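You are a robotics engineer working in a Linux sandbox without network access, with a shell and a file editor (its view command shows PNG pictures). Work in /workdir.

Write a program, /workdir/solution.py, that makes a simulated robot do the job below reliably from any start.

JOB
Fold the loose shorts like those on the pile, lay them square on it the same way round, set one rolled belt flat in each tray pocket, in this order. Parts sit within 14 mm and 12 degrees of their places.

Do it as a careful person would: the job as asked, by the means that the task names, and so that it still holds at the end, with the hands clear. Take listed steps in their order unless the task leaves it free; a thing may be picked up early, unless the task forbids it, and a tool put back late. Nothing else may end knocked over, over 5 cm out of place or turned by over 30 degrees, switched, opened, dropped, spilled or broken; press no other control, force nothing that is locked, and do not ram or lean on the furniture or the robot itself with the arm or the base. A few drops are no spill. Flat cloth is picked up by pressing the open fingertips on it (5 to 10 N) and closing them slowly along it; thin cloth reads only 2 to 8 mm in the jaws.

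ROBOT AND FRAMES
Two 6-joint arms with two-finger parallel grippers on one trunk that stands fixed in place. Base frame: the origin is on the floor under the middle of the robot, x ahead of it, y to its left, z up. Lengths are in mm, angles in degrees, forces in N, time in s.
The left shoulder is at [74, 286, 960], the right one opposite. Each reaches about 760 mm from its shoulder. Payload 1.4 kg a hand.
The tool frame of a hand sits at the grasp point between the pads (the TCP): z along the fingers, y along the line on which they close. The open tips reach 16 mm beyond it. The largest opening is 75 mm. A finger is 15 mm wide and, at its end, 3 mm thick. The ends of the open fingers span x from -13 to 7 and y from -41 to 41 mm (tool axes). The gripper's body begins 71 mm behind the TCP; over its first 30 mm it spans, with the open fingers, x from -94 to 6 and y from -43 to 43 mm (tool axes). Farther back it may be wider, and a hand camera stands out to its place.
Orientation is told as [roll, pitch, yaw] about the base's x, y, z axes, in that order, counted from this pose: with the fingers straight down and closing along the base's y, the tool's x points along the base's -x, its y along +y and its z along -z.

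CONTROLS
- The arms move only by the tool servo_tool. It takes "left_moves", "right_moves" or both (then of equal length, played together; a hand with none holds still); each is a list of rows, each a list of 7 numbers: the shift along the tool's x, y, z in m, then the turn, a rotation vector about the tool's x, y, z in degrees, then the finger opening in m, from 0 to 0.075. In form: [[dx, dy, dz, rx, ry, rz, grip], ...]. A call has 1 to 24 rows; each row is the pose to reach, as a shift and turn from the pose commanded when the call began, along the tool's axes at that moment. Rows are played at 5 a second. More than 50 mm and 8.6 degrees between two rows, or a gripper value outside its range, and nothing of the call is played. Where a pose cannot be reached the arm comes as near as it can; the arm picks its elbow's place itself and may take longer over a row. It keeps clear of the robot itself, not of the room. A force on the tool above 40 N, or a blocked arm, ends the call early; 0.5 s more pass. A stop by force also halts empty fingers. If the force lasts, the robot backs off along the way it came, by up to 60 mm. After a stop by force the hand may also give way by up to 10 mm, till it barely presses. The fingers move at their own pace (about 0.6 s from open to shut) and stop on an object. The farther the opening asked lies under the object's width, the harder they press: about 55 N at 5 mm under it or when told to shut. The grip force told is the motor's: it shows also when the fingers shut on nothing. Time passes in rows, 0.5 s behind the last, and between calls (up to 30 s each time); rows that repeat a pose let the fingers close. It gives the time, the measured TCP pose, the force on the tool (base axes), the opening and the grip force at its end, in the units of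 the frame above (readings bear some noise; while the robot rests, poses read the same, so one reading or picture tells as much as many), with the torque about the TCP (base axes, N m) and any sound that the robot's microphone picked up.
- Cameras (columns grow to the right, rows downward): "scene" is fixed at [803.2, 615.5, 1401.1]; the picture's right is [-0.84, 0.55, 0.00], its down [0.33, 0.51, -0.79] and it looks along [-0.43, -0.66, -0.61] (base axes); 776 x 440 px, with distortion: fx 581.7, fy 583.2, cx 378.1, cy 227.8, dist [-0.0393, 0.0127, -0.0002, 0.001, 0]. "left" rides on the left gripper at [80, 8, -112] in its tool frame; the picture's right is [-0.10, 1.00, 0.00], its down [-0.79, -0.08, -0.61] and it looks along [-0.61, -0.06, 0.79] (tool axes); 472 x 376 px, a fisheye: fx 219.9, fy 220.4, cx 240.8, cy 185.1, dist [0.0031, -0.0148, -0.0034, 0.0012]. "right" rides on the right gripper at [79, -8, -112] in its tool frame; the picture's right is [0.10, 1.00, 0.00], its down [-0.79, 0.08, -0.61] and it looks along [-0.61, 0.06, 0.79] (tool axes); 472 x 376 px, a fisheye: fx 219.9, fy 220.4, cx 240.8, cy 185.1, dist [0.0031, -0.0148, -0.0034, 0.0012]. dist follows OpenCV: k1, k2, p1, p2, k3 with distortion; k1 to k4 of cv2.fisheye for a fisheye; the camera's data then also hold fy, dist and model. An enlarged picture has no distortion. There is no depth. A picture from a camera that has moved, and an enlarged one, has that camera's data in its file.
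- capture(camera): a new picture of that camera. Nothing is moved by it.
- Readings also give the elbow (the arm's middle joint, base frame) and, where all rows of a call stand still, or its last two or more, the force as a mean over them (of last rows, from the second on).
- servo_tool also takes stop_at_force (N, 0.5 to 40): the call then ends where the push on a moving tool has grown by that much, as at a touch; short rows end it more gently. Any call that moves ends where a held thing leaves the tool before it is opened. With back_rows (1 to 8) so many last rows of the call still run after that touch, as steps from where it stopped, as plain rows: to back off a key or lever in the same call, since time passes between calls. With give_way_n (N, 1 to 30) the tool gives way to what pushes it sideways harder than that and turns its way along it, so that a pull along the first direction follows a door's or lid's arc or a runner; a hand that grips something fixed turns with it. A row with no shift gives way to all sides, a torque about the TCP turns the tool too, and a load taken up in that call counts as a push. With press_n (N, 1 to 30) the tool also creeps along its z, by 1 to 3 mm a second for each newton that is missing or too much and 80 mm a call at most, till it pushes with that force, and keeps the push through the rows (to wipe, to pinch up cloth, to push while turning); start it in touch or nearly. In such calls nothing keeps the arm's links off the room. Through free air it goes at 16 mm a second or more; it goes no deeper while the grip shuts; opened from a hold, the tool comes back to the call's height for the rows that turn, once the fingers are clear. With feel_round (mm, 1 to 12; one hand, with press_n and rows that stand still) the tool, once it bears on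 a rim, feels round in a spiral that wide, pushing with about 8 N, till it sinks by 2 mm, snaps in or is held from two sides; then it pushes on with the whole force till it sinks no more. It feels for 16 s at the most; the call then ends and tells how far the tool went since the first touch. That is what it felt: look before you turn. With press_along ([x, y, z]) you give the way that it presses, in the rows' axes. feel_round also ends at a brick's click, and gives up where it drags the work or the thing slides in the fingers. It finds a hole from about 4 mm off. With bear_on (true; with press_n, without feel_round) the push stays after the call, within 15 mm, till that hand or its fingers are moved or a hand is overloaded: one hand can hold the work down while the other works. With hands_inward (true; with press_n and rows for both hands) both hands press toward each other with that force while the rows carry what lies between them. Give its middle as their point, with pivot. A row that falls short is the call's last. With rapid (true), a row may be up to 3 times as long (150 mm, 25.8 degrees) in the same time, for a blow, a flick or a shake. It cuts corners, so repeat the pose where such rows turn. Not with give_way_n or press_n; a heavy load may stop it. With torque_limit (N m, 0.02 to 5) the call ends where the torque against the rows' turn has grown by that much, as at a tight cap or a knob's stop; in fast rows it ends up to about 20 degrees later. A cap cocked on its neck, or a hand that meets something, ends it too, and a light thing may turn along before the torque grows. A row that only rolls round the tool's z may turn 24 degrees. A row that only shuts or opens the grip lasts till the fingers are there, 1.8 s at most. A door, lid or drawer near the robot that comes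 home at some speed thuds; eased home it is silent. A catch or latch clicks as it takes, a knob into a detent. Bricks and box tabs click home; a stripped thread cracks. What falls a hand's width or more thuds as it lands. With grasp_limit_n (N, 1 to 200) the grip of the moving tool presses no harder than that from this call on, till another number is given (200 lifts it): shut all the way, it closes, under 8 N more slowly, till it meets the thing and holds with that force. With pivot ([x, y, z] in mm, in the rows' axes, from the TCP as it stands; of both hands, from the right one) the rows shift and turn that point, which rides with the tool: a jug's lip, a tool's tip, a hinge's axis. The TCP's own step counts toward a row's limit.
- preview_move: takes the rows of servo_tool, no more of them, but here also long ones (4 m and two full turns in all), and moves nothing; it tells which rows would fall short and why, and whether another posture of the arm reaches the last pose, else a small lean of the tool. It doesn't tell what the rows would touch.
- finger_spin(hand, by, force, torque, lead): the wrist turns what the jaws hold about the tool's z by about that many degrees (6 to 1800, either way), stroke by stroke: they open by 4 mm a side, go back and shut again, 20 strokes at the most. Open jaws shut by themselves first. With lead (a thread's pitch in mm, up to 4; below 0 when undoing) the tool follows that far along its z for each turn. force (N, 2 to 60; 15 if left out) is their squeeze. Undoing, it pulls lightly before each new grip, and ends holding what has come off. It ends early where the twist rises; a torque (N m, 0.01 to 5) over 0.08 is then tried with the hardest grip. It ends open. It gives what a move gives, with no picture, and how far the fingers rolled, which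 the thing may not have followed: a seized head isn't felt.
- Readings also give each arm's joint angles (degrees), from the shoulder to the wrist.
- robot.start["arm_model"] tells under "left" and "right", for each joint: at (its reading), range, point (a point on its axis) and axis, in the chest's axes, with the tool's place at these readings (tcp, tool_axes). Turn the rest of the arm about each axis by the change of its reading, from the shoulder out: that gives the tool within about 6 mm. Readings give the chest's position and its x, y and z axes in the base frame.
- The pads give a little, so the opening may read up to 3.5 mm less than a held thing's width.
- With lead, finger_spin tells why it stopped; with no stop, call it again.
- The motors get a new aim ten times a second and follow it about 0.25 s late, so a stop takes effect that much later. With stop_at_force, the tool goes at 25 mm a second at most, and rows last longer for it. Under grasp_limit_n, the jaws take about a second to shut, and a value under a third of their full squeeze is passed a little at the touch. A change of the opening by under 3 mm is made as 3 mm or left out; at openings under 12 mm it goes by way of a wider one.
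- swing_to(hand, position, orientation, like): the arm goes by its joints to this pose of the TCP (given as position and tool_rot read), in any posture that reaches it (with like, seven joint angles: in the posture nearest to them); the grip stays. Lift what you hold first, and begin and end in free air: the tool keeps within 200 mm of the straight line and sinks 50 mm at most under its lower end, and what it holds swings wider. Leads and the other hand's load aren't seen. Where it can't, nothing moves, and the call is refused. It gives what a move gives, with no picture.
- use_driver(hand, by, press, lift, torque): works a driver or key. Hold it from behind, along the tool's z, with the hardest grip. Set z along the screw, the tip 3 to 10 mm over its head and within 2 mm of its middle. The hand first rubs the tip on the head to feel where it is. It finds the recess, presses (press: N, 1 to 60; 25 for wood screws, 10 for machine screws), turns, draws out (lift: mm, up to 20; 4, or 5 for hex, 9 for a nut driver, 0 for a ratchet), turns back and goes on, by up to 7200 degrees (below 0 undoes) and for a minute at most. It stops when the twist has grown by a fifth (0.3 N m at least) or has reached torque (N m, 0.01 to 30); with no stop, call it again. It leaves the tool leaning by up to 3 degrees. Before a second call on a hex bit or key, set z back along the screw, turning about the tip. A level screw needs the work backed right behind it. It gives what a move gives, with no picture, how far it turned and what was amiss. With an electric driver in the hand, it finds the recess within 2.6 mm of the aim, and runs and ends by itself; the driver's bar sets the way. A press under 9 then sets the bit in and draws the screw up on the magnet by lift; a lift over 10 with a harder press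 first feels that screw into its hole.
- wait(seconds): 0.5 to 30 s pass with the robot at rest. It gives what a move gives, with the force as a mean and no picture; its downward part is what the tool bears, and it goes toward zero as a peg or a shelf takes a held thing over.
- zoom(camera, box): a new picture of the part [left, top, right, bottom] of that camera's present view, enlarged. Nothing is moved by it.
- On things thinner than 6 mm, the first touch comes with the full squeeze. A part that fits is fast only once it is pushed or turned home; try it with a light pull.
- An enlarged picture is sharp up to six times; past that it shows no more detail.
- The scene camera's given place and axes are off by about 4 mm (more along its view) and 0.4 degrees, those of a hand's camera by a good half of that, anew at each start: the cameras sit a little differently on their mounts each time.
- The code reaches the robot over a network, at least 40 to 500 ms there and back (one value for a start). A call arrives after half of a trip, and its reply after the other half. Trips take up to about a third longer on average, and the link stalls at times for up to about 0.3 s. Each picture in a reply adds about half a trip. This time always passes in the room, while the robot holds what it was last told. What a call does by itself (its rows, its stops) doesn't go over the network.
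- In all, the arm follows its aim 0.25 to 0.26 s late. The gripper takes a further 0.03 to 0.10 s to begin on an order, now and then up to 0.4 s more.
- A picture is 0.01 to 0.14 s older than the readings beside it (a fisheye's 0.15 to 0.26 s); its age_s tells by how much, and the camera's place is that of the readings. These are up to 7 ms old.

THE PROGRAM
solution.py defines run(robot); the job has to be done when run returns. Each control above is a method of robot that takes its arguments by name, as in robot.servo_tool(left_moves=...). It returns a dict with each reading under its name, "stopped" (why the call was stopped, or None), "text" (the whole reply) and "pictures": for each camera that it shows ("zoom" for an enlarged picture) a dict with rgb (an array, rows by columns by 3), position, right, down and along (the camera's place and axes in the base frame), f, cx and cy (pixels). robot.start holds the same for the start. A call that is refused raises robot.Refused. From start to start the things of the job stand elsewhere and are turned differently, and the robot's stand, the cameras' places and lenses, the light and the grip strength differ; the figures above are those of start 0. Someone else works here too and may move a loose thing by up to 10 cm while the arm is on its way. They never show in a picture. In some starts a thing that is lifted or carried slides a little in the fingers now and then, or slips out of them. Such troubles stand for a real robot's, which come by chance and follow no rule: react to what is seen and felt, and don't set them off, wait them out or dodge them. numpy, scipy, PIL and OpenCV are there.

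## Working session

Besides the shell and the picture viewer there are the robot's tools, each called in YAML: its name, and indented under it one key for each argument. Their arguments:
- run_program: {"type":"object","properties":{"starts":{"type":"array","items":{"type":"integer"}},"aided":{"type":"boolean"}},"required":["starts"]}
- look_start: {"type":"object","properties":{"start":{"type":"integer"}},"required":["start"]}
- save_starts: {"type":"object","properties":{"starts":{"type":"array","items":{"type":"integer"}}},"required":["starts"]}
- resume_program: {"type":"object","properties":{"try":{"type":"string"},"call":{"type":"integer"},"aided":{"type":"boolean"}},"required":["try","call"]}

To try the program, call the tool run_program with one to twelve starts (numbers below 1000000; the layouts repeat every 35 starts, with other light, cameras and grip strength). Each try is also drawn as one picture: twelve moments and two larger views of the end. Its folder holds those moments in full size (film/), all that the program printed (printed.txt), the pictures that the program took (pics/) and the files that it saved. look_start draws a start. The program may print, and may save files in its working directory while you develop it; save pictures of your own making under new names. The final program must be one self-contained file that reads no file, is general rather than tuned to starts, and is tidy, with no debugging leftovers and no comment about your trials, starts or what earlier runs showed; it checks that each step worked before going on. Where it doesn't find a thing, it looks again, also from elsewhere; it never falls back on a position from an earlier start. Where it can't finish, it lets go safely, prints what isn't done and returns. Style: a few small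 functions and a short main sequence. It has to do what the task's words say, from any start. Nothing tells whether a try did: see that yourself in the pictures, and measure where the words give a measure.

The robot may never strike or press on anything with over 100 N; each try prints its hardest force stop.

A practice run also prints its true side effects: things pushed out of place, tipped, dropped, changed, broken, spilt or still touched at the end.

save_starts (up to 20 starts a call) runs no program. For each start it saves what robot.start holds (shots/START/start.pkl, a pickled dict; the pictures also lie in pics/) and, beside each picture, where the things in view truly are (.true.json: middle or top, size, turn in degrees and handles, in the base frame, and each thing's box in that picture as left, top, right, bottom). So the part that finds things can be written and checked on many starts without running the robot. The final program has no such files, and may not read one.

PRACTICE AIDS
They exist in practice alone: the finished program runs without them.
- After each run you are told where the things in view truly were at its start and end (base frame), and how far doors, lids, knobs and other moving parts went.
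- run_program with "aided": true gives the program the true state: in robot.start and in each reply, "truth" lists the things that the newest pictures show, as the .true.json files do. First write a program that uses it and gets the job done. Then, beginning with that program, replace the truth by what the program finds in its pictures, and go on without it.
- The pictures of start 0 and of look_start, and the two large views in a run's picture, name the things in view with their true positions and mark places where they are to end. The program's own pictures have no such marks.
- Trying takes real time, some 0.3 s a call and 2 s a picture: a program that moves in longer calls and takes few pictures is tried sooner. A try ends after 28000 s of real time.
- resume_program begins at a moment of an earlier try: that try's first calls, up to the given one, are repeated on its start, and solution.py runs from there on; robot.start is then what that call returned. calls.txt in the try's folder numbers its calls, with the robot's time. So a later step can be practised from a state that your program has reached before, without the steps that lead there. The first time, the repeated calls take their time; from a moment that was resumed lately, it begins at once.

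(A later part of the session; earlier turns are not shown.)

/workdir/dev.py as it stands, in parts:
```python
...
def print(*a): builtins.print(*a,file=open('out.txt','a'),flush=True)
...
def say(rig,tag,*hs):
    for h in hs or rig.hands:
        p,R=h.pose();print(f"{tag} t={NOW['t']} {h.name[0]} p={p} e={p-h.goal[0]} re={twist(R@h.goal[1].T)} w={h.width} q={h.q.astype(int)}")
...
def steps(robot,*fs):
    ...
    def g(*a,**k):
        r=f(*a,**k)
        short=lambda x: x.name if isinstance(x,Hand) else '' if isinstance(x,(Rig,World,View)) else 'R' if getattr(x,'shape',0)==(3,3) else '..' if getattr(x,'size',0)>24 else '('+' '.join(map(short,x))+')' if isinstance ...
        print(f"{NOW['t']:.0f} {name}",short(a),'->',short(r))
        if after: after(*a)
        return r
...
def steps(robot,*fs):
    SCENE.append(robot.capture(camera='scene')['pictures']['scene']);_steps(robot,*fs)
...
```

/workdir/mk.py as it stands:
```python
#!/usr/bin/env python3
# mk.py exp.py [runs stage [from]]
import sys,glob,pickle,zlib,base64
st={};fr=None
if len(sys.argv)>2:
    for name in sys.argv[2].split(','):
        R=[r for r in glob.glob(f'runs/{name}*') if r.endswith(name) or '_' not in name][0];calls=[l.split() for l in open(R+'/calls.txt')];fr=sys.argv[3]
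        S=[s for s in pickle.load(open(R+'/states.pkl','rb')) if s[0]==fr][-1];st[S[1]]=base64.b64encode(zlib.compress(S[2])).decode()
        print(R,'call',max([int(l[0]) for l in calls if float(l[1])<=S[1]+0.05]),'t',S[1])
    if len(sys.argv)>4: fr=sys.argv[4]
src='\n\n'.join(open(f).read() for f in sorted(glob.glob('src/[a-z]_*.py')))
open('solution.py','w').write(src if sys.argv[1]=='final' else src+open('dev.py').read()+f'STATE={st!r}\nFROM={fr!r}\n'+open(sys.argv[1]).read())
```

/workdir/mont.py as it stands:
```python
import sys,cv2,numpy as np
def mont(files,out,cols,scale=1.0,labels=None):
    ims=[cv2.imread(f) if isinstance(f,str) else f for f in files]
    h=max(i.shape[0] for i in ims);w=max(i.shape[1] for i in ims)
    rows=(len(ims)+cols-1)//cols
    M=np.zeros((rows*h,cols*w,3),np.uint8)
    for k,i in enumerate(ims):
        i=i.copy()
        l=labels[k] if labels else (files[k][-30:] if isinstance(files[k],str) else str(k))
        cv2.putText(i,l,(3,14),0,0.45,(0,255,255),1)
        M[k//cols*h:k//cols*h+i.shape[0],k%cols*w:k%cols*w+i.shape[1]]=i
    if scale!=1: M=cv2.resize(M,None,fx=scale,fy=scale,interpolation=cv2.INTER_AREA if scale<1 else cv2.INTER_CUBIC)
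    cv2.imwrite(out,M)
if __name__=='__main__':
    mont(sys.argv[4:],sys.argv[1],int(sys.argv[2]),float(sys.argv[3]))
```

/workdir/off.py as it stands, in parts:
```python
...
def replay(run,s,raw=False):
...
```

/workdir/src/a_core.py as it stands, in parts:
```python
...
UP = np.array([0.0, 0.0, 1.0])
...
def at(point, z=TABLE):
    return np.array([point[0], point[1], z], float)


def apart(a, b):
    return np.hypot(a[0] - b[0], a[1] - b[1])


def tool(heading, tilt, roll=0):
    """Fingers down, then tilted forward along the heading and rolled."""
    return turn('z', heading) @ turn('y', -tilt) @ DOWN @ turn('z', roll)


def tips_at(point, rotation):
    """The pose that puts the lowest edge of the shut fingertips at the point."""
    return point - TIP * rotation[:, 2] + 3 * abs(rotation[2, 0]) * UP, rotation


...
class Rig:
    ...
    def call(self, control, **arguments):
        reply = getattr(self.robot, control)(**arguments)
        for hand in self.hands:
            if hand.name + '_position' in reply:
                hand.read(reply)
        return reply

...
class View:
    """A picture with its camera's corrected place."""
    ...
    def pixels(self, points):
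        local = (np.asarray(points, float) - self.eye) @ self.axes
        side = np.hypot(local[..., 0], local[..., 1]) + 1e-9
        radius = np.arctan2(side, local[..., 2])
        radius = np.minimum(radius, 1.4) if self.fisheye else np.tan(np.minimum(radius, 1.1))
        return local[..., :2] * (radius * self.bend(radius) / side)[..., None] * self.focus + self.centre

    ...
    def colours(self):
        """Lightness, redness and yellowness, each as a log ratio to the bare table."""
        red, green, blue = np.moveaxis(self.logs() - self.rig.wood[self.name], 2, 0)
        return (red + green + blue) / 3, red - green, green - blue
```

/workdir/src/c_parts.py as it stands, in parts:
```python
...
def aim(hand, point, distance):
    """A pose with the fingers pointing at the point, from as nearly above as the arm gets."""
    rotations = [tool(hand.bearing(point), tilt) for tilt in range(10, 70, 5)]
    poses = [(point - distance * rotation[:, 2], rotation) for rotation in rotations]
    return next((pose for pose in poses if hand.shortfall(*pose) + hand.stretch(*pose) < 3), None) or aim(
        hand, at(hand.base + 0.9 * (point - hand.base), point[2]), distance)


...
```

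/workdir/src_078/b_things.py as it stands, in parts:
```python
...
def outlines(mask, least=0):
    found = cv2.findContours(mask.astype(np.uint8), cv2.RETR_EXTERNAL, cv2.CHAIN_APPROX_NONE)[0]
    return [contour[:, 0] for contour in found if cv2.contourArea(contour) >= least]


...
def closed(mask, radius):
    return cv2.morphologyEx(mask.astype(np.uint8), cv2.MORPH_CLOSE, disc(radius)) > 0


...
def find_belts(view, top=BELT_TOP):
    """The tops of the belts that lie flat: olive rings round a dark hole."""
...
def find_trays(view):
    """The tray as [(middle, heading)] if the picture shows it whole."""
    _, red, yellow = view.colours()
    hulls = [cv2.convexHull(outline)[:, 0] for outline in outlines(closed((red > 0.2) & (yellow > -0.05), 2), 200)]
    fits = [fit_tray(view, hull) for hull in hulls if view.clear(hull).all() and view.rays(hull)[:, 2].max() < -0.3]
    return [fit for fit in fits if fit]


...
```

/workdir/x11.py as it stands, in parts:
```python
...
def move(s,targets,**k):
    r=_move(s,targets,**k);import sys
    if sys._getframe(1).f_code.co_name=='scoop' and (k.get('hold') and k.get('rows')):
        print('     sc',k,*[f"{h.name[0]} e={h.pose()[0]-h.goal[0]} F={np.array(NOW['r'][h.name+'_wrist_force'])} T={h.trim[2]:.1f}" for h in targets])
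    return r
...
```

```bash
cd /workdir; for s in 74 39; do grep -v "^  \(File\|  [a-z~^]\)" runs/090_start$s/out.txt | cut -c1-210; done
```

```text
== survey t 0 real 1
== trays t 80.1 real 79
(array([ 690., -190.,  740.]), np.float64(0.0)) (array([526.7, 103.2, 751. ]), np.float64(22.42309570449339))
lower True tilt 25 trim [1.  2.5 4. ] F [0.8, 0.8, 0.7] t=106.0 r p=[485.2  90.1 773.8] e=[0.8 2.9 8.1] re=[ 0.2 -0.2  0.1] w=34.5 q=[ 47  61  55  29 102  24]
   !! 109.7 servo_tool stopped in row 3 (right hand): the held thing left the tool; the commanded pose is now the measured one []
rise False 0 t=109.7 r p=[485.1  87.6 825.7] e=[0. 0. 0.] re=[0. 0. 0.] w=0.0 q=[ 47  59  47  40 102  24]
rise True 30 t=111.7 r p=[486.9  89.2 891.7] e=[1.8 1.6 1. ] re=[ 0.7 -0.5  0. ] w=29.9 q=[ 47  60  30  55 102  24]
   !! 113.1 servo_tool stopped in row 1 (right hand): the arm was blocked; the commanded pose is now the measured one []
lower True tilt 25 trim [-0.6  0.5 -4.7] F [4.4, 4.7, -0.3] t=123.8 r p=[468.3  78.7 764.4] e=[-0.   0.4 -1.4] re=[ 0.3 -0.   0.4] w=33.0 q=[ 47  56  66  22 103  25]
rise True 0 t=127.2 r p=[463.9  73.1 814.3] e=[ -4.4  -5.1 -16.5] re=[-1.2  1.6 -0. ] w=3.2 q=[ 47  53  61  33 103  25]
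lower True tilt 25 trim [7.6 0.7 6.3] F [0.8, 0.6, -1.3] t=134.7 r p=[ 645.1 -190.1  764. ] e=[-0.1 -0.1 -1.7] re=[-0.4  2.   0. ] w=3.2 q=[12 65 50 31 98 13]
rise True 30 t=137.1 r p=[ 650.6 -188.7  837.4] e=[5.4 1.3 6.7] re=[ 0.1 -0.2 -0. ] w=30.3 q=[12 60 43 41 98 13]
lower True tilt 25 trim [-0.4  0.1 -3.5] F [-1.2, 0.3, 0.5] t=144.7 r p=[ 567.9 -203.1  766.1] e=[1.6 0.2 0.4] re=[ 0.2 -0.5  0.1] w=33.2 q=[13 44 91  9 99 15]
rise True 0 t=148.2 r p=[ 563.5 -204.3  822.7] e=[-2.8 -1.  -8.1] re=[-0.   0.5  0.2] w=0.0 q=[13 38 87 20 99 15]
rise True 30 t=150.2 r p=[ 565.5 -204.6  890. ] e=[-0.8 -1.3 -5.7] re=[-0.   0.6  0.1] w=29.9 q=[13 34 77 34 99 15]
lower True tilt 25 trim [0.3 1.8 5.3] F [1.5, -0.2, 0.6] t=161.6 r p=[ 637.2 -186.8  776.4] e=[ 2.4  1.  10.6] re=[ 0.  -0.4  0.2] w=33.0 q=[13 58 60 25 98 14]
rise True 0 t=165.3 r p=[ 634.4 -189.4  832.5] e=[-0.4 -1.7  1.7] re=[0.  0.3 0.1] w=0.0 q=[13 55 53 36 98 14]
rise True 30 t=167.8 r p=[ 635.7 -187.6  901.5] e=[0.9 0.1 5.7] re=[ 0.3 -1.   0.2] w=29.9 q=[13 53 40 49 98 14]
lower True tilt 25 trim [ 1.  -0.2  1. ] F [2.1, 0.8, 0.6] t=180.4 r p=[ 626.3 -191.4  770.6] e=[ 2.4 -0.4  4.8] re=[ 0.1 -0.4  0.2] w=33.0 q=[13 56 66 21 98 13]
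rise True 0 t=183.9 r p=[ 624.1 -192.7  827.5] e=[ 0.2 -1.7 -3.3] re=[-0.1  0.4  0.1] w=0.0 q=[13 52 60 32 98 13]
rise True 30 t=186.4 r p=[ 623.  -193.1  897.3] e=[-0.8 -2.1  1.5] re=[ 0.1 -0.3  0.2] w=29.9 q=[13 49 49 45 97 13]
lower True tilt 25 trim [ 1.2  1.1 -3.5] F [0.2, 0.2, 0.3] t=198.1 r p=[ 638.7 -188.   767.3] e=[2.6 1.  1.6] re=[ 0.2 -0.5  0.2] w=33.0 q=[13 59 60 24 97 13]
rise True 0 t=201.6 r p=[ 629.1 -189.4  811.4] e=[ -6.9  -0.4 -19.3] re=[-0.4  2.2  0.3] w=3.1 q=[13 57 54 35 97 13]
lower True tilt 25 trim [ 6.6 -0.1  7.3] F [5.6, 0.9, -0.6] t=206.6 r p=[ 648.9 -188.8  769. ] e=[3.7 1.2 3.2] re=[-0.1  0.7  0.2] w=3.1 q=[12 64 50 30 98 13]
rise True 30 t=208.9 r p=[ 652.2 -189.2  839.6] e=[6.9 0.8 8.8] re=[ 0.  -0.3  0.2] w=29.9 q=[12 60 41 42 98 13]
the tray could not be moved
== end t 208.9 real 175
== survey t 0 real 1
== trays t 90.5 real 90
(array([ 686., -190.,  740.]), np.float64(0.0)) (array([525.5, 103.6, 751. ]), np.float64(22.373136594554524))
lower True tilt 25 trim [-0.7  1.  -2. ] F [-0.5, -0.1, 0.5] t=116.5 r p=[484.   89.4 769.1] e=[0.6 1.5 3.3] re=[ 0.2 -0.2  0.2] w=33.6 q=[ 47  61  57  27 102  24]
rise True 0 t=120.4 r p=[478.8  82.7 814.6] e=[ -4.6  -5.2 -16.2] re=[-1.5  1.4  0.1] w=3.1 q=[ 47  58  51  38 102  24]
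lower True tilt 25 trim [7.8 3.6 8.3] F [5.2, 0.9, -0.1] t=127.9 r p=[ 644.8 -189.1  767. ] e=[3.5 0.9 1.2] re=[-0.4  1.2 -0. ] w=3.1 q=[13 63 52 30 98 13]
rise True 30 t=130.3 r p=[ 649.1 -188.5  839.8] e=[7.8 1.5 9. ] re=[-0.1  0.   0. ] w=30.2 q=[13 60 43 41 98 13]
lower True tilt 25 trim [ 0.1  1.4 -2.3] F [-0.4, 0.7, 0.5] t=140.7 r p=[ 582.  -199.3  768. ] e=[2.  1.2 2.2] re=[ 0.2 -0.4  0.1] w=33.1 q=[13 46 85 12 98 15]
rise True 0 t=144.6 r p=[ 579.  -201.1  823.4] e=[-1.1 -0.5 -7.3] re=[-0.   0.5  0.1] w=0.0 q=[13 41 81 23 98 15]
rise True 30 t=146.8 r p=[ 577.9 -201.1  890.1] e=[-2.2 -0.6 -5.7] re=[-0.1  0.7  0.1] w=30.0 q=[13 37 72 36 98 15]
lower True tilt 25 trim [2.4 1.9 5.6] F [-0.7, 0.4, -0.1] t=160.3 r p=[ 636.7 -188.3  775.1] e=[3.7 1.4 9.3] re=[ 0.4 -0.2  0.2] w=33.1 q=[13 58 60 25 97 13]
rise True 0 t=164.4 r p=[ 634.  -188.9  832. ] e=[1.  0.7 1.2] re=[0.2 0.6 0.2] w=0.0 q=[13 55 53 36 97 13]
rise True 30 t=167.2 r p=[ 635.3 -189.5  899.8] e=[2.4 0.1 4.1] re=[ 0.4 -1.   0.1] w=30.0 q=[13 53 42 48 97 13]
   !! 168.8 swing_to stopped (right hand): the force on the tool passed its limit at 40 N (the readings are from after the stop); the commanded pose is now the measured one ['stopped (right hand): the force on 
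   !! 169.8 servo_tool stopped in row 1 (right hand): the force on the tool passed its limit at 40 N (the readings are from after the stop); the commanded pose is now the measured one []
lower True tilt 25 trim [ -6.5   0.1 -12.3] F [-1.2, -1.3, 1.0] t=178.0 r p=[ 595.5 -198.   768.5] e=[ 1.5 -0.   2.8] re=[ 0.5 -2.1  0.4] w=33.1 q=[13 48 83 11 98 14]
rise True 0 t=181.9 r p=[ 591.3 -197.7  825. ] e=[-2.7  0.3 -5.8] re=[ 0.3 -1.4  0.2] w=0.0 q=[13 42 79 21 98 15]
rise True 30 t=184.1 r p=[ 597.  -198.4  902.7] e=[ 3.  -0.4  6.9] re=[ 0.3 -1.6  0.1] w=30.0 q=[13 39 65 37 98 15]
lower True tilt 25 trim [ 1.9 -0.2  2.8] F [-9.0, -2.0, 1.1] t=199.9 r p=[ 637.4 -190.6  772.1] e=[ 2.2 -1.2  6.3] re=[ 0.3 -0.3  0.1] w=33.1 q=[13 59 60 24 97 13]
   !! 202.8 servo_tool stopped in row 1 (right hand): the held thing left the tool; the commanded pose is now the measured one []
rise True 0 t=204.1 r p=[ 637.3 -189.4  831. ] e=[-1.7 -0.5 -5.6] re=[-0.   0.5  0. ] w=0.0 q=[13 55 53 35 97 13]
   !! 207.2 servo_tool stopped in row 3 (right hand): the arm was blocked; the commanded pose is now the measured one []
rise False 30 t=207.2 r p=[ 634.2 -191.4  894. ] e=[0. 0. 0.] re=[0. 0. 0.] w=30.0 q=[13 55 40 50 97 12]
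   !! 208.7 servo_tool stopped in row 1 (right hand): the force on the tool passed its limit at 40 N (the readings are from after the stop); the commanded pose is now the measured one []
lower True tilt 25 trim [2.6 1.5 5.3] F [-2.3, -0.9, 0.5] t=221.5 r p=[ 637.3 -186.2  775.5] e=[3.3 1.5 9.7] re=[ 0.3 -0.2 -0. ] w=33.1 q=[13 59 59 26 98 14]
rise True 0 t=225.4 r p=[ 635.3 -187.8  830.7] e=[ 1.3 -0.1 -0.1] re=[-0.   0.5 -0.1] w=0.0 q=[13 56 52 36 98 14]
rise True 30 t=228.2 r p=[ 634.5 -187.6  901.7] e=[0.6 0.  5.9] re=[ 0.5 -1.1 -0. ] w=30.0 q=[13 53 42 48 98 14]
   !! 229.9 servo_tool stopped in row 1 (right hand): the force on the tool passed its limit at 40 N (the readings are from after the stop); the commanded pose is now the measured one []
lower True tilt 25 trim [2.4 1.7 3.9] F [-5.5, -2.1, 1.3] t=242.6 r p=[ 637.3 -185.9  774.7] e=[3.5 1.8 8.9] re=[ 0.2 -0.1  0.1] w=33.1 q=[13 59 59 26 98 14]
rise True 0 t=246.4 r p=[ 628.9 -189.   819.7] e=[ -4.9  -1.3 -11.1] re=[-0.4  2.1  0.1] w=2.9 q=[13 56 53 36 98 14]
lower True tilt 25 trim [4.9 0.9 4.4] F [0.6, 0.2, 0.2] t=254.1 r p=[486.9  90.1 773.4] e=[2.8 3.5 7.6] re=[0.4 0.1 0.2] w=2.9 q=[ 47  61  55  29 102  24]
rise True 30 t=256.5 r p=[487.8  87.6 830.7] e=[ 3.6  1.  -0.1] re=[-0.   0.2  0.2] w=30.0 q=[ 46  58  47  40 102  24]
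lower True tilt 25 trim [0. 0. 0.] F [0.3, 0.3, 0.4] t=263.8 r p=[493.   93.8 770.4] e=[1.6 1.2 4.6] re=[ 0.3 -0.2 -0. ] w=33.1 q=[ 46  64  51  30 102  24]
rise True 0 t=267.7 r p=[487.7  88.  819.5] e=[ -3.6  -4.6 -11.3] re=[-1.3  1.4  0. ] w=3.1 q=[ 46  62  43  42 102  24]
lower True tilt 25 trim [3.5 4.9 6.1] F [-3.2, -5.2, -0.7] t=273.8 r p=[485.1  88.2 771.9] e=[0.9 1.7 6.2] re=[-0.6  0.8  0.2] w=2.9 q=[ 47  62  53  31 102  24]
rise True 30 t=276.3 r p=[487.9  90.2 832.2] e=[3.8 3.6 1.4] re=[-0.   0.3  0.2] w=30.0 q=[ 47  59  45  41 102  24]
lower True tilt 25 trim [-1.2  0.4 -2.1] F [6.1, 5.6, 0.0] t=287.2 r p=[482.2  84.8 768.4] e=[-0.5  1.1  2.6] re=[0.2 0.  0. ] w=33.1 q=[ 47  60  59  26 102  24]
rise True 0 t=291.4 r p=[476.8  78.2 815.1] e=[ -5.9  -5.5 -15.6] re=[-1.3  1.6  0.1] w=3.1 q=[ 47  57  54  37 102  24]
lower True tilt 25 trim [ 8.8  2.1 10.4] F [1.2, 0.5, -0.1] t=299.2 r p=[ 643.1 -189.5  772.1] e=[1.9 0.5 6.3] re=[-0.5  1.5 -0.1] w=3.1 q=[13 63 52 31 98 13]
rise True 30 t=301.6 r p=[ 649.5 -188.   842.1] e=[ 8.2  2.  11.3] re=[-0.  -0.5 -0. ] w=30.2 q=[13 59 44 41 98 13]
lower True tilt 25 trim [3.8 0.5 5.6] F [1.6, 0.7, 1.4] t=313.5 r p=[ 638.1 -189.3  776.6] e=[ 5.1  1.2 10.9] re=[ 0.3 -0.1  0.2] w=33.1 q=[13 59 59 26 98 14]
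rise True 0 t=317.4 r p=[ 636.5 -190.2  830.3] e=[ 3.5  0.3 -0.5] re=[0.  0.4 0.1] w=0.0 q=[13 56 52 36 98 14]
rise True 30 t=320.1 r p=[ 633.4 -191.   903.7] e=[ 0.3 -0.5  7.9] re=[ 0.4 -1.1  0. ] w=30.0 q=[13 52 42 48 98 14]
   !! 321.7 servo_tool stopped in row 1 (right hand): the force on the tool passed its limit at 40 N (the readings are from after the stop); the commanded pose is now the measured one []
lower True tilt 25 trim [1.2 0.7 2.5] F [-0.3, -0.5, 1.0] t=336.9 r p=[ 637.4 -186.4  773.6] e=[3.8 0.9 7.8] re=[ 0.3 -0.3  0.1] w=33.1 q=[13 59 60 25 98 14]
rise True 0 t=340.8 r p=[ 635.3 -186.6  829.7] e=[ 1.7  0.7 -1.1] re=[0.1 0.2 0.1] w=0.0 q=[13 55 53 36 98 14]
rise True 30 t=343.5 r p=[ 635.6 -187.3  902.1] e=[1.9 0.1 6.3] re=[ 0.4 -1.2  0.1] w=30.0 q=[13 53 41 48 98 14]
   !! 344.8 servo_tool stopped in row 1 (right hand): the force on the tool passed its limit at 40 N (the readings are from after the stop); the commanded pose is now the measured one []
lower True tilt 25 trim [ 0.   0.9 -1.3] F [-1.2, 0.8, 1.6] t=356.2 r p=[ 615.3 -190.9  769.4] e=[1.  0.6 3.6] re=[ 0.3 -0.4  0.2] w=33.1 q=[13 53 71 19 98 13]
   !! 360.4 servo_tool stopped in row 3 (right hand): the held thing left the tool; the commanded pose is now the measured one []
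rise False 0 t=360.4 r p=[ 610.7 -192.   804.7] e=[0. 0. 0.] re=[0. 0. 0.] w=0.0 q=[13 50 68 26 97 13]
rise True 30 t=362.6 r p=[ 609.6 -192.   865.8] e=[-1.1 -0.1 -3.8] re=[-0.2  0.3 -0. ] w=30.0 q=[13 47 60 38 97 13]
lower True tilt 25 trim [2.  1.1 2.9] F [-0.6, -0.6, -0.3] t=376.2 r p=[ 636.8 -189.6  773. ] e=[3.3 1.1 7.2] re=[ 0.2 -0.3  0.2] w=33.1 q=[13 59 61 24 97 12]
rise True 0 t=380.2 r p=[ 635.7 -190.2  829.7] e=[ 2.1  0.6 -1.1] re=[0.2 0.2 0.2] w=0.0 q=[13 55 54 35 97 12]
rise True 30 t=383.0 r p=[ 632.7 -191.1  897.9] e=[-0.9 -0.4  2.2] re=[ 0.2 -0.2  0.2] w=30.0 q=[13 53 42 48 97 12]
   !! 384.7 servo_tool stopped in row 1 (right hand): the force on the tool passed its limit at 40 N (the readings are from after the stop); the commanded pose is now the measured one []
lower True tilt 25 trim [0.7 0.9 0.5] F [-0.3, 0.0, 0.8] t=397.1 r p=[ 633.6 -189.8  771. ] e=[1.5 1.3 5.2] re=[ 0.1 -0.2  0.1] w=33.1 q=[13 58 62 23 97 12]
rise True 0 t=400.9 r p=[ 626.2 -193.   816.6] e=[ -5.9  -1.9 -14.2] re=[-0.4  2.   0. ] w=3.1 q=[13 55 57 34 97 12]
lower True tilt 25 trim [5.8 3.9 5.8] F [2.1, 1.5, -0.1] t=407.7 r p=[487.9  91.5 772.4] e=[3.7 4.9 6.7] re=[0.1 0.4 0.2] w=2.9 q=[ 47  62  53  30 102  24]
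rise True 30 t=410.2 r p=[490.2  90.  832.6] e=[6.  3.4 1.8] re=[-0.1  0.4  0.1] w=30.0 q=[ 46  60  43  42 102  24]
== end t 414.4 real 321
```

```bash
cd /workdir; cat > t63.py <<'E'
from off import *
ims=[];lab=[]
for run,s in (('090',74),('090',39),('088',74),('086',39)):
    rig,V=replay(run,s)
    for i,v in enumerate(V):
        if 'search' in v.e['tag'] and v.hand:
            tr=[t for t in v.truth or [] if 'tray' in t['name']];f=find_trays(v)
            if f and tr and apart(f[0][0],tr[0]['centre'])>9:
                _,red,yellow=v.colours();m=closed((red > 0.2) & (yellow > -0.05), 2)
                im=v.rgb[...,::-1].copy();cv2.drawContours(im,[o[:,None] for o in outlines(m,200)],-1,(255,0,0),1)
                c=v.pixels(tr[0]['centre']).astype(int);x0=max(0,c[0]-80)
                ims.append(cv2.resize(im[:130,x0:x0+160],None,fx=2.4,fy=2.4));lab.append(f"{run} {s} {i} {(f[0][0]-tr[0]['centre'])[:2].round()}")
mont(ims,'v/a.png',4,1,lab)
E
python3 t63.py
```

```text
(no output)
```

View /workdir/v/a.png

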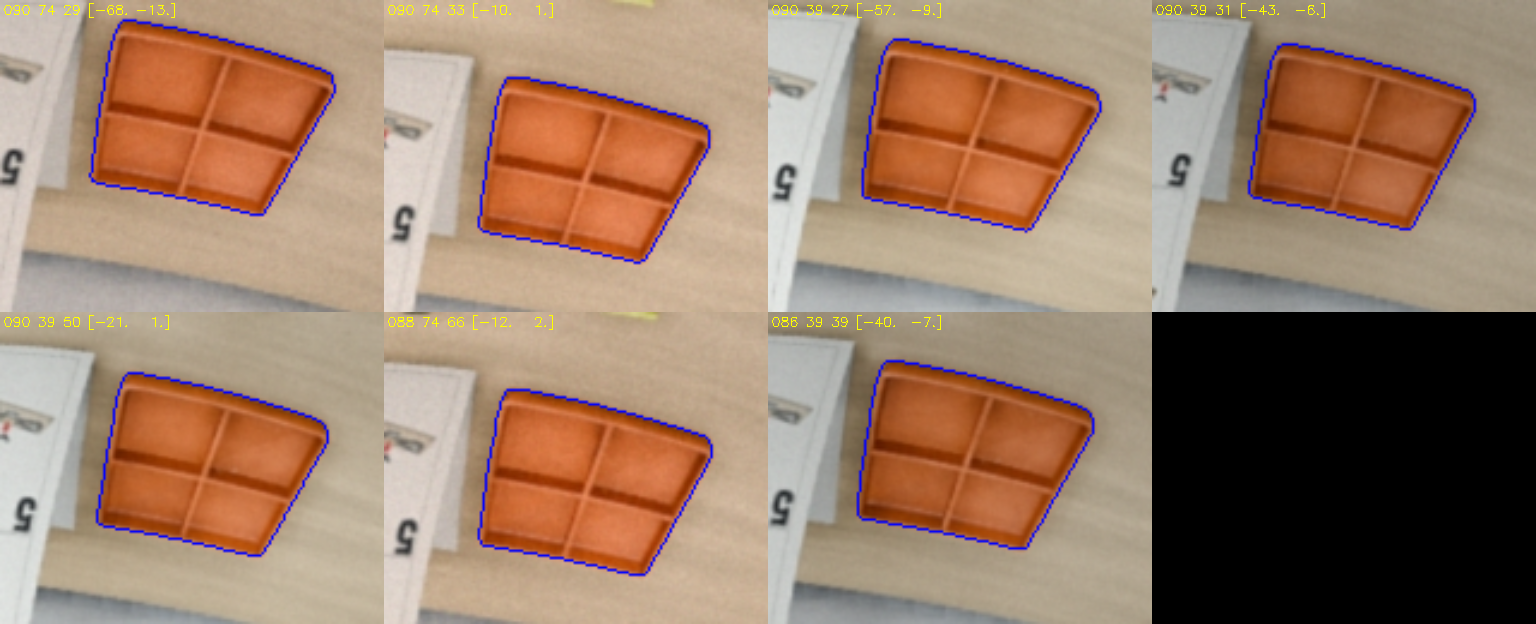

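```bash
cd /workdir; cat > t64.py <<'E'
from off import *
for run,s in (('090',74),('090',39)):
    rig,V=replay(run,s)
    calls=[l.split() for l in open(f'runs/{run}_start{s}/calls.txt')]
    for i,v in enumerate(V):
        if 'search' in v.e['tag'] and v.hand:
            tr=[t for t in v.truth or [] if 'tray' in t['name']];f=find_trays(v)
            k=min(range(len(calls)),key=lambda k:abs(float(calls[k][1])-v.e['t'])+(calls[k][3]!='capture'))
            if f and tr: print(run,s,i,v.e['t'],v.q,v.e['pic'].get('age_s'),(f[0][0]-tr[0]['centre'])[:2].round(),[c[1]+c[3][:2] for c in calls[k-3:k]])
print(V[-1].e['pic'].keys())
E
python3 t64.py; cat runs/090_start74/pics/*right.json | head -c 900
```

```text
090 74 25 99.2 [45.2 19.6 71.9 47.  94.7  6.1] 0.197 [-4.  2.] ['80.2ca', '98.0se', '99.2wa']
090 74 27 118.9 [45.4 19.4 71.7 46.8 95.3  5.9] 0.196 [-4.  3.] ['114.8sw', '117.8se', '118.9wa']
090 74 29 140.0 [11.9 22.7 71.5 46.1 93.8  3.7] 0.215 [-68. -13.] ['137.1se', '138.9se', '140.0wa']
090 74 31 155.6 [11.9 26.6 55.6 67.  93.8  4.2] 0.187 [1. 4.] ['152.3sw', '154.5se', '155.6wa']
090 74 33 173.5 [12.6 19.2 72.8 46.8 94.4  4.2] 0.193 [-10.   1.] ['170.2sw', '172.4se', '173.5wa']
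090 74 35 192.3 [12.  29.5 55.3 59.3 93.7  3.8] 0.206 [2. 4.] ['188.8sw', '191.2se', '192.3wa']
090 39 25 110.2 [45.5 20.  71.6 47.  95.   5.9] 0.211 [-5.  3.] ['90.7ca', '109.0se', '110.2wa']
090 39 27 133.5 [12.4 22.7 71.4 46.  94.2  3.7] 0.229 [-57.  -9.] ['130.3se', '132.3se', '133.5wa']
090 39 29 152.7 [12.4 17.3 72.1 54.4 94.4  4.3] 0.207 [-4.  4.] ['149.2sw', '151.5se', '152.7wa']
090 39 31 172.8 [12.5 31.4 49.7 61.9 94.3  3.7] 0.218 [-43.  -6.] ['169.8se', '171.6se', '172.8wa']
090 39 33 189.9 [12.  20.8 67.5 55.5 93.9  4.1] 0.232 [-4.  4.] ['186.4sw', '188.8se', '189.9wa']
090 39 34 192.5 [12.3 20.1 73.2 47.  93.8  3.9] 0.212 [-2.  4.] ['190.1ca', '191.3se', '192.5wa']
090 39 36 213.9 [12.3 19.8 72.2 46.5 94.3  3.8] 0.206 [-3.  5.] ['210.4sw', '212.7se', '213.9wa']
090 39 38 235.1 [12.5 19.2 72.9 46.3 94.2  3.9] 0.234 [-3.  5.] ['231.4sw', '233.9se', '235.1wa']
090 39 40 259.7 [45.4 34.9 50.  60.6 94.9  5.8] 0.224 [-1.  3.] ['256.5se', '258.4se', '259.7wa']
090 39 42 279.4 [45.4 33.7 51.8 59.8 94.8  5.9] 0.225 [-2.  3.] ['276.3se', '278.2se', '279.4wa']
090 39 43 282.0 [45.8 20.3 72.7 47.  95.4  5.9] 0.225 [-3.  1.] ['279.6ca', '280.8se', '282.0wa']
090 39 45 306.1 [12.3 21.5 73.3 44.9 94.1  3.8] 0.205 [-2.  1.] ['303.7se', '304.9wa', '306.1wa']
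090 39 47 326.8 [11.8 32.8 49.4 62.  93.9  3.9] 0.23 [2. 6.] ['323.3sw', '325.6se', '326.8wa']
090 39 48 329.4 [12.5 21.6 70.9 48.3 94.   3.8] 0.233 [-2.  4.] ['327.0ca', '328.2se', '329.4wa']
090 39 50 349.9 [12.6 19.4 71.9 46.7 94.6  4. ] 0.21 [-21.   1.] ['346.4sw', '348.7se', '349.9wa']
090 39 52 368.8 [12.4 26.4 60.2 58.1 93.9  3.9] 0.218 [-2.  4.] ['365.2sw', '367.6se', '368.8wa']
090 39 54 389.7 [12.3 19.6 72.3 46.6 94.2  3.8] 0.229 [-3.  4.] ['386.2sw', '388.6se', '389.7wa']
090 39 56 414.4 [45.9 21.8 72.3 45.2 95.5  5.9] 0.226 [-4.  1.] ['412.1se', '413.3wa', '414.4wa']
dict_keys(['position', 'right', 'down', 'along', 'f', 'cx', 'cy', 'fy', 'dist', 'model', 'age_s', 'rgb'])
{"position": [191.6, -45.1, 1092.7], "right": [-0.1011, 0.9948, 0.0104], "down": [0.7848, 0.0734, 0.6154], "along": [0.6115, 0.0704, -0.7882], "f": 219.9, "cx": 240.8, "cy": 185.1, "fy": 220.4, "dist": [0.0031, -0.0148, -0.0034, 0.0012], "model": "fisheye", "age_s": 0.2}{"position": [387.9, -291.7, 988.9], "right": [-0.5117, -0.1148, -0.8515], "down": [-0.8572, 0.0017, 0.515], "along": [-0.0577, 0.9933, -0.0993], "f": 219.9, "cx": 240.8, "cy": 185.1, "fy": 220.4, "dist": [0.0031, -0.0148, -0.0034, 0.0012], "model": "fisheye", "age_s": 0.189}{"position": [390.0, -219.9, 1225.8], "right": [-0.3818, -0.2258, -0.8962], "down": [-0.9103, 0.2593, 0.3225], "along": [0.1597, 0.939, -0.3046], "f": 219.9, "cx": 240.8, "cy": 185.1, "fy": 220.4, "dist": [0.0031, -0.0148, -0.0034, 0.0012], "model": "fisheye", "age_s": 0.211}{"position": [292.5, 6.0, 1030.3], "right": [-0.3082, -0.4835, -0.8193], "dow
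```

```bash
cd /workdir; cat > x13.py <<'E'
def trays(rig,world):
    hand=rig.right;P=at((685,-190),751);world.tray=(P,0)
    tr=at((527,103),751)
    for rep in range(3):
        pose=tips_at(at((650,-190),750),tool(10,25))
        rig.move({hand:(pose[0]+170*UP,pose[1],30)});rig.move({hand:(pose[0]+65*UP,pose[1],30)},rows=3)
        say(rig,'low',hand)
        rig.move({hand:aim(hand,P,300)},hold=1);say(rig,'aim',hand)
        for i in range(14 if rep!=1 else 0):
            r=rig.call('capture',camera='right');v=View(rig,hand,r['pictures']['right']);g=cv2.resize(v.rgb,(118,94),interpolation=cv2.INTER_AREA).astype(float)
            print('cap',r.get('time_s'),hand.q,v.told[:3,3],r['pictures']['right']['age_s'],abs(g-G).mean() if i else 0,cv2.phaseCorrelate(g[:40].mean(2),G[:40].mean(2))[0] if i else 0);G=g
        for i in range(5 if rep==1 else 0):
            r=rig.call('wait',seconds=0.5+0.1*i);print('wait',r['time_s'],hand.q,r['right_wrist_force'])
def run(robot): steps(robot,survey,trays)
E
./mk.py x13.py 090_start39 trays trays
```

```text
runs/090_start39 call 87 t 90.5
```

resume_program:
  try: "090_start39"
  call: 87
  aided: true

```text
start 39: the program ran to its end; ended at 123 s after 45 calls; force stops 2, the hardest at 40 N; side effects: none; picture: runs/091_start39/film.png
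truly, at the start (base frame, mm): blue work shorts middle [482.0, 461.0, 773.0], its own corners (two of the hem, then the upper outer ends) [[434.0, 459.0, 741.0], [472.0, 351.0, 741.0], [580.0, 368.0, 747.0], [570.0, 494.0, 742.0]], the middle of its top edge [529.0, 399.0, 741.0], 18% lying open; orange tray middle [530.0, 102.0, 751.0], turned -158.0 degrees; rolled belt middle [285.0, 20.0, 758.0], turned -75.0 degrees; rolled belt middle [454.0, -127.0, 758.0], turned 79.0 degrees; rolled belt middle [346.0, 235.0, 758.0], turned 89.0 degrees; rolled belt middle [377.0, 70.0, 758.0], turned 173.0 degrees; clip body middle [270.0, -210.0, 759.0], turned -86.0 degrees; clip body middle [355.0, -214.0, 759.0], turned -97.0 degrees; clip body middle [440.0, -218.0, 759.0], turned -81.0 degrees; lot tag middle [515.0, -210.0, 759.0], turned -82.0 degrees
truly, at the end (base frame, mm): blue work shorts middle [482.0, 461.0, 773.0], its own corners (two of the hem, then the upper outer ends) [[434.0, 459.0, 741.0], [472.0, 351.0, 741.0], [580.0, 368.0, 747.0], [570.0, 494.0, 742.0]], the middle of its top edge [529.0, 399.0, 741.0], 18% lying open; orange tray middle [530.0, 102.0, 751.0], turned -158.0 degrees; rolled belt middle [285.0, 20.0, 758.0], turned -75.0 degrees; rolled belt middle [454.0, -127.0, 758.0], turned 79.0 degrees; rolled belt middle [346.0, 235.0, 758.0], turned 89.0 degrees; rolled belt middle [377.0, 70.0, 758.0], turned 173.0 degrees; lot tag middle [515.0, -210.0, 759.0], turned -82.0 degrees; clip body middle [440.0, -218.0, 759.0], turned -81.0 degrees; clip body middle [355.0, -214.0, 759.0], turned -97.0 degrees; leaflet middle [689.0, -500.0, 873.0], turned -90.0 degrees; clip body middle [270.0, -210.0, 759.0], turned -86.0 degrees
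```

```bash
cd /workdir; cut -c1-200 runs/091*/out.txt
```

```text
== trays t 0 real 59
   !! 94.3 servo_tool stopped in row 13 (right hand): the force on the tool passed its limit at 40 N (the readings are from after the stop); the commanded pose is now the measured one []
   !! 95.1 servo_tool stopped in row 1 (right hand): the force on the tool passed its limit at 40 N (the readings are from after the stop); the commanded pose is now the measured one []
low t=95.1 r p=[ 599.9 -216.3  889.5] e=[0. 0. 0.] re=[0. 0. 0.] w=31.0 q=[10 56 37 60 92  4]
aim t=96.9 r p=[ 538.8 -218.2 1013.2] e=[ 1.6 -2.2  2.4] re=[ 0.3 -1.4 -0.2] w=31.0 q=[11 20 72 45 93  3]
cap None [11.9 20.  72.8 45.4 93.9  3.6] [ 403.7 -230.4 1074.4] 0.223 0 0
cap None [11.9 20.  72.8 45.4 93.9  3.6] [ 403.3 -230.5 1078. ] 0.226 19.150709219858157 (-0.009762858760119286, 0.2547003013278193)
cap None [11.9 20.  72.8 45.4 93.9  3.6] [ 402.1 -231.  1081.1] 0.213 5.444584685659334 (-0.007039422295576969, -0.17081834390723216)
cap None [11.9 20.  72.8 45.4 93.9  3.6] [ 402.5 -230.7 1081.3] 0.216 8.444404375525904 (-0.03134823059581038, -0.29689578313164944)
cap None [11.9 20.  72.8 45.4 93.9  3.6] [ 404.1 -230.5 1081.2] 0.216 5.661708137997356 (-0.09359321285917588, -0.23811331764138544)
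cap None [11.9 20.  72.8 45.4 93.9  3.6] [ 404.2 -230.5 1081.3] 0.226 10.778428897704051 (0.0627064382378748, -0.7922440729038058)
cap None [11.9 20.  72.8 45.4 93.9  3.6] [ 404.3 -230.4 1081.3] 0.229 11.73692751532636 (0.19687040553812807, -0.7071577742269319)
cap None [11.9 20.  72.8 45.4 93.9  3.6] [ 404.3 -230.4 1081.4] 0.233 7.076421444885202 (0.2034403799537614, -0.7515179457463113)
cap None [11.9 20.  72.8 45.4 93.9  3.6] [ 404.6 -230.1 1081.2] 0.209 8.692841687702849 (0.1874565244706119, -0.5207678604389443)
cap None [11.9 20.  72.8 45.4 93.9  3.6] [ 404.6 -230.1 1081.2] 0.233 6.1950955643707175 (0.07532164444489098, -0.7727737724225605)
cap None [11.9 20.  72.8 45.4 93.9  3.6] [ 400.9 -231.  1080.1] 0.213 13.69218055054694 (0.25696820416934685, -0.6114823387698394)
cap None [11.9 20.  72.8 45.4 93.9  3.6] [ 401. -231. 1080.] 0.236 11.908282245462194 (0.06811269355315375, -0.1736654363520458)
cap None [11.9 20.  72.8 45.4 93.9  3.6] [ 401. -231. 1080.] 0.229 5.396952758745042 (0.0022683884937464427, 0.009715899395729366)
cap None [11.9 20.  72.8 45.4 93.9  3.6] [ 401. -231. 1080.] 0.223 1.8833693953600192 (-0.016169145949376684, -0.017956557378013827)
low t=103.8 r p=[ 648.5 -193.   829.8] e=[ 5.2 -1.8 -1. ] re=[-0.1 -0.5 -0.2] w=31.0 q=[12 58 49 36 94  3]
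aim t=105.7 r p=[ 535.4 -217.7 1029.5] e=[-1.9 -1.8 18.7] re=[ 0.5 -3.3 -0.2] w=31.0 q=[12 17 72 45 94  3]
wait 106.9 [12.2 17.9 72.8 44.8 94.1  3.5] [3.2, 1.3, 4.1]
wait 108.2 [12.2 17.9 73.1 44.8 94.1  3.5] [2.7, 1.4, 2.9]
wait 109.6 [12.2 17.9 73.2 44.8 94.1  3.5] [2.7, 1.5, 3.2]
wait 111.1 [12.2 17.9 73.2 44.8 94.1  3.5] [2.4, 0.1, 3.5]
wait 112.7 [12.2 17.9 73.2 44.8 94.1  3.5] [2.1, 0.5, 2.7]
low t=115.7 r p=[ 648.  -193.   823.3] e=[ 4.6 -1.8 -7.5] re=[-0.2 -0.4 -0.1] w=31.0 q=[12 58 50 35 93  3]
aim t=117.6 r p=[ 535.1 -217.  1024.4] e=[-2.1 -1.  13.6] re=[ 0.4 -2.8 -0.2] w=31.0 q=[12 18 73 45 94  3]
cap None [12.3 18.3 73.1 45.5 94.2  3.6] [ 399.9 -229.5 1088.7] 0.207 0 0
cap None [12.3 18.3 73.1 45.5 94.2  3.6] [ 401.4 -229.3 1088.4] 0.211 2.6836458708979443 (-0.027028763196454975, 0.17027300795507472)
cap None [12.3 18.3 73.1 45.5 94.2  3.6] [ 401.9 -229.3 1088.5] 0.214 4.586278398846015 (0.03477531245157195, -0.744110068848908)
cap None [12.3 18.3 73.1 45.5 94.2  3.6] [ 401.9 -229.3 1088.5] 0.217 5.775694194013703 (0.11237728896741572, -0.7219329853297047)
cap None [12.3 18.3 73.1 45.5 94.2  3.6] [ 401.7 -229.4 1088. ] 0.234 8.260157470849862 (0.07244867766377183, -0.8831467569484381)
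cap None [12.3 18.3 73.1 45.5 94.2  3.6] [ 401.1 -229.5 1086.6] 0.227 8.657831470128622 (0.046163802180686275, -0.7456548565270822)
cap None [12.3 18.3 73.1 45.5 94.2  3.6] [ 401.1 -229.5 1086.6] 0.217 5.998407260488039 (0.03435138159282758, -0.08052756196237709)
cap None [12.3 18.3 73.1 45.5 94.2  3.6] [ 401.1 -229.5 1086.5] 0.21 6.096105301117923 (0.0012316159211351874, 0.018228761888465783)
cap None [12.3 18.3 73.1 45.5 94.2  3.6] [ 401.1 -229.5 1086.5] 0.21 3.6469527587450417 (-0.013024116849365441, -0.0019020807875413936)
cap None [12.3 18.3 73.1 45.5 94.2  3.6] [ 401.1 -229.5 1086.5] 0.23 3.8256401009736747 (-0.003908214511078256, 0.013301817659463921)
cap None [12.3 18.3 73.1 45.5 94.2  3.6] [ 401.1 -229.5 1086.5] 0.234 14.129552830869095 (0.016809498760473218, -0.013990185763365304)
cap None [12.3 18.3 73.1 45.5 94.2  3.6] [ 401.  -229.5 1086.5] 0.214 18.7652963096526 (-0.008265882011123438, 0.0088864793182033)
cap None [12.3 18.3 73.1 45.5 94.2  3.6] [ 401.  -229.5 1086.4] 0.227 1.2786392595263854 (0.007809876562888007, 0.005561491492727555)
cap None [12.3 18.3 73.1 45.5 94.2  3.6] [ 401.  -229.5 1086.4] 0.23 1.737768962615699 (-0.008225894300473158, -0.013832109011588045)
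== end t 117.6 real 92
```

```bash
cd /workdir; cat > t66.py <<'E'
from off import *
from multiprocessing import Pool
def one(R):
    run,s=R.split('/')[1].split('_start');rig,V=replay(run,int(s));out=[];n=0
    for i,v in enumerate(V):
        if not v.hand or 'tour' in v.e['tag'] or 'survey' in v.e['tag']: continue
        T=[t for t in v.truth or [] if 'belt' in t['name']];E=[]
        for b in find_belts(v) if T else []:
            t=min(T,key=lambda t:apart(t['centre'],b));E.append(v.pixels(b)-v.pixels(at(t['centre'],t['centre'][2]+18)))
        tr=[t for t in v.truth or [] if 'tray' in t['name']]
        for f in find_trays(v) if tr else []: E.append(v.pixels(f[0])-v.pixels(tr[0]['centre']))
        if E:
            n+=1;e=np.median(E,0)
            if np.hypot(*e)>5: out.append(f"{i}{v.name[0]} {v.e['tag'][:22]} {e.round().astype(int)} n={len(E)} j3={v.q[2]:.0f}")
    return f'{run} {s} n={n} '+'; '.join(out)
with Pool(8) as p: print('\n'.join(p.map(one,sorted(glob.glob('runs/08[568]_start*')))))
E
time python3 t66.py; nproc
```

```text
085 0 n=29 
085 14 n=33 
085 18 n=32 
085 2 n=34 39l overlook<find_tab [-5 -5] n=1 j3=100
085 4 n=14 36r peek<search [-4  5] n=4 j3=53
085 5 n=27 
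086 12 n=30 
086 27 n=39 
086 31 n=36 
086 39 n=18 36r peek<search [5 0] n=1 j3=69; 39r peek<search [  2 -17] n=1 j3=72; 44r find_loose_corner<catc [ 3 -4] n=3 j3=43
086 40 n=27 
086 49 n=36 
088 36 n=25 
088 38 n=20 
088 41 n=15 43l sight_shorts<find_spin [-5 -3] n=2 j3=83
088 56 n=34 
088 69 n=35 57r watch_tow<tow [-265 -201] n=1 j3=55
088 74 n=25 37r peek<search [210  86] n=2 j3=72; 66r peek<search [ 3 -4] n=1 j3=72
2
real	0m52.671s
user	1m30.070s
sys	0m12.684s
```

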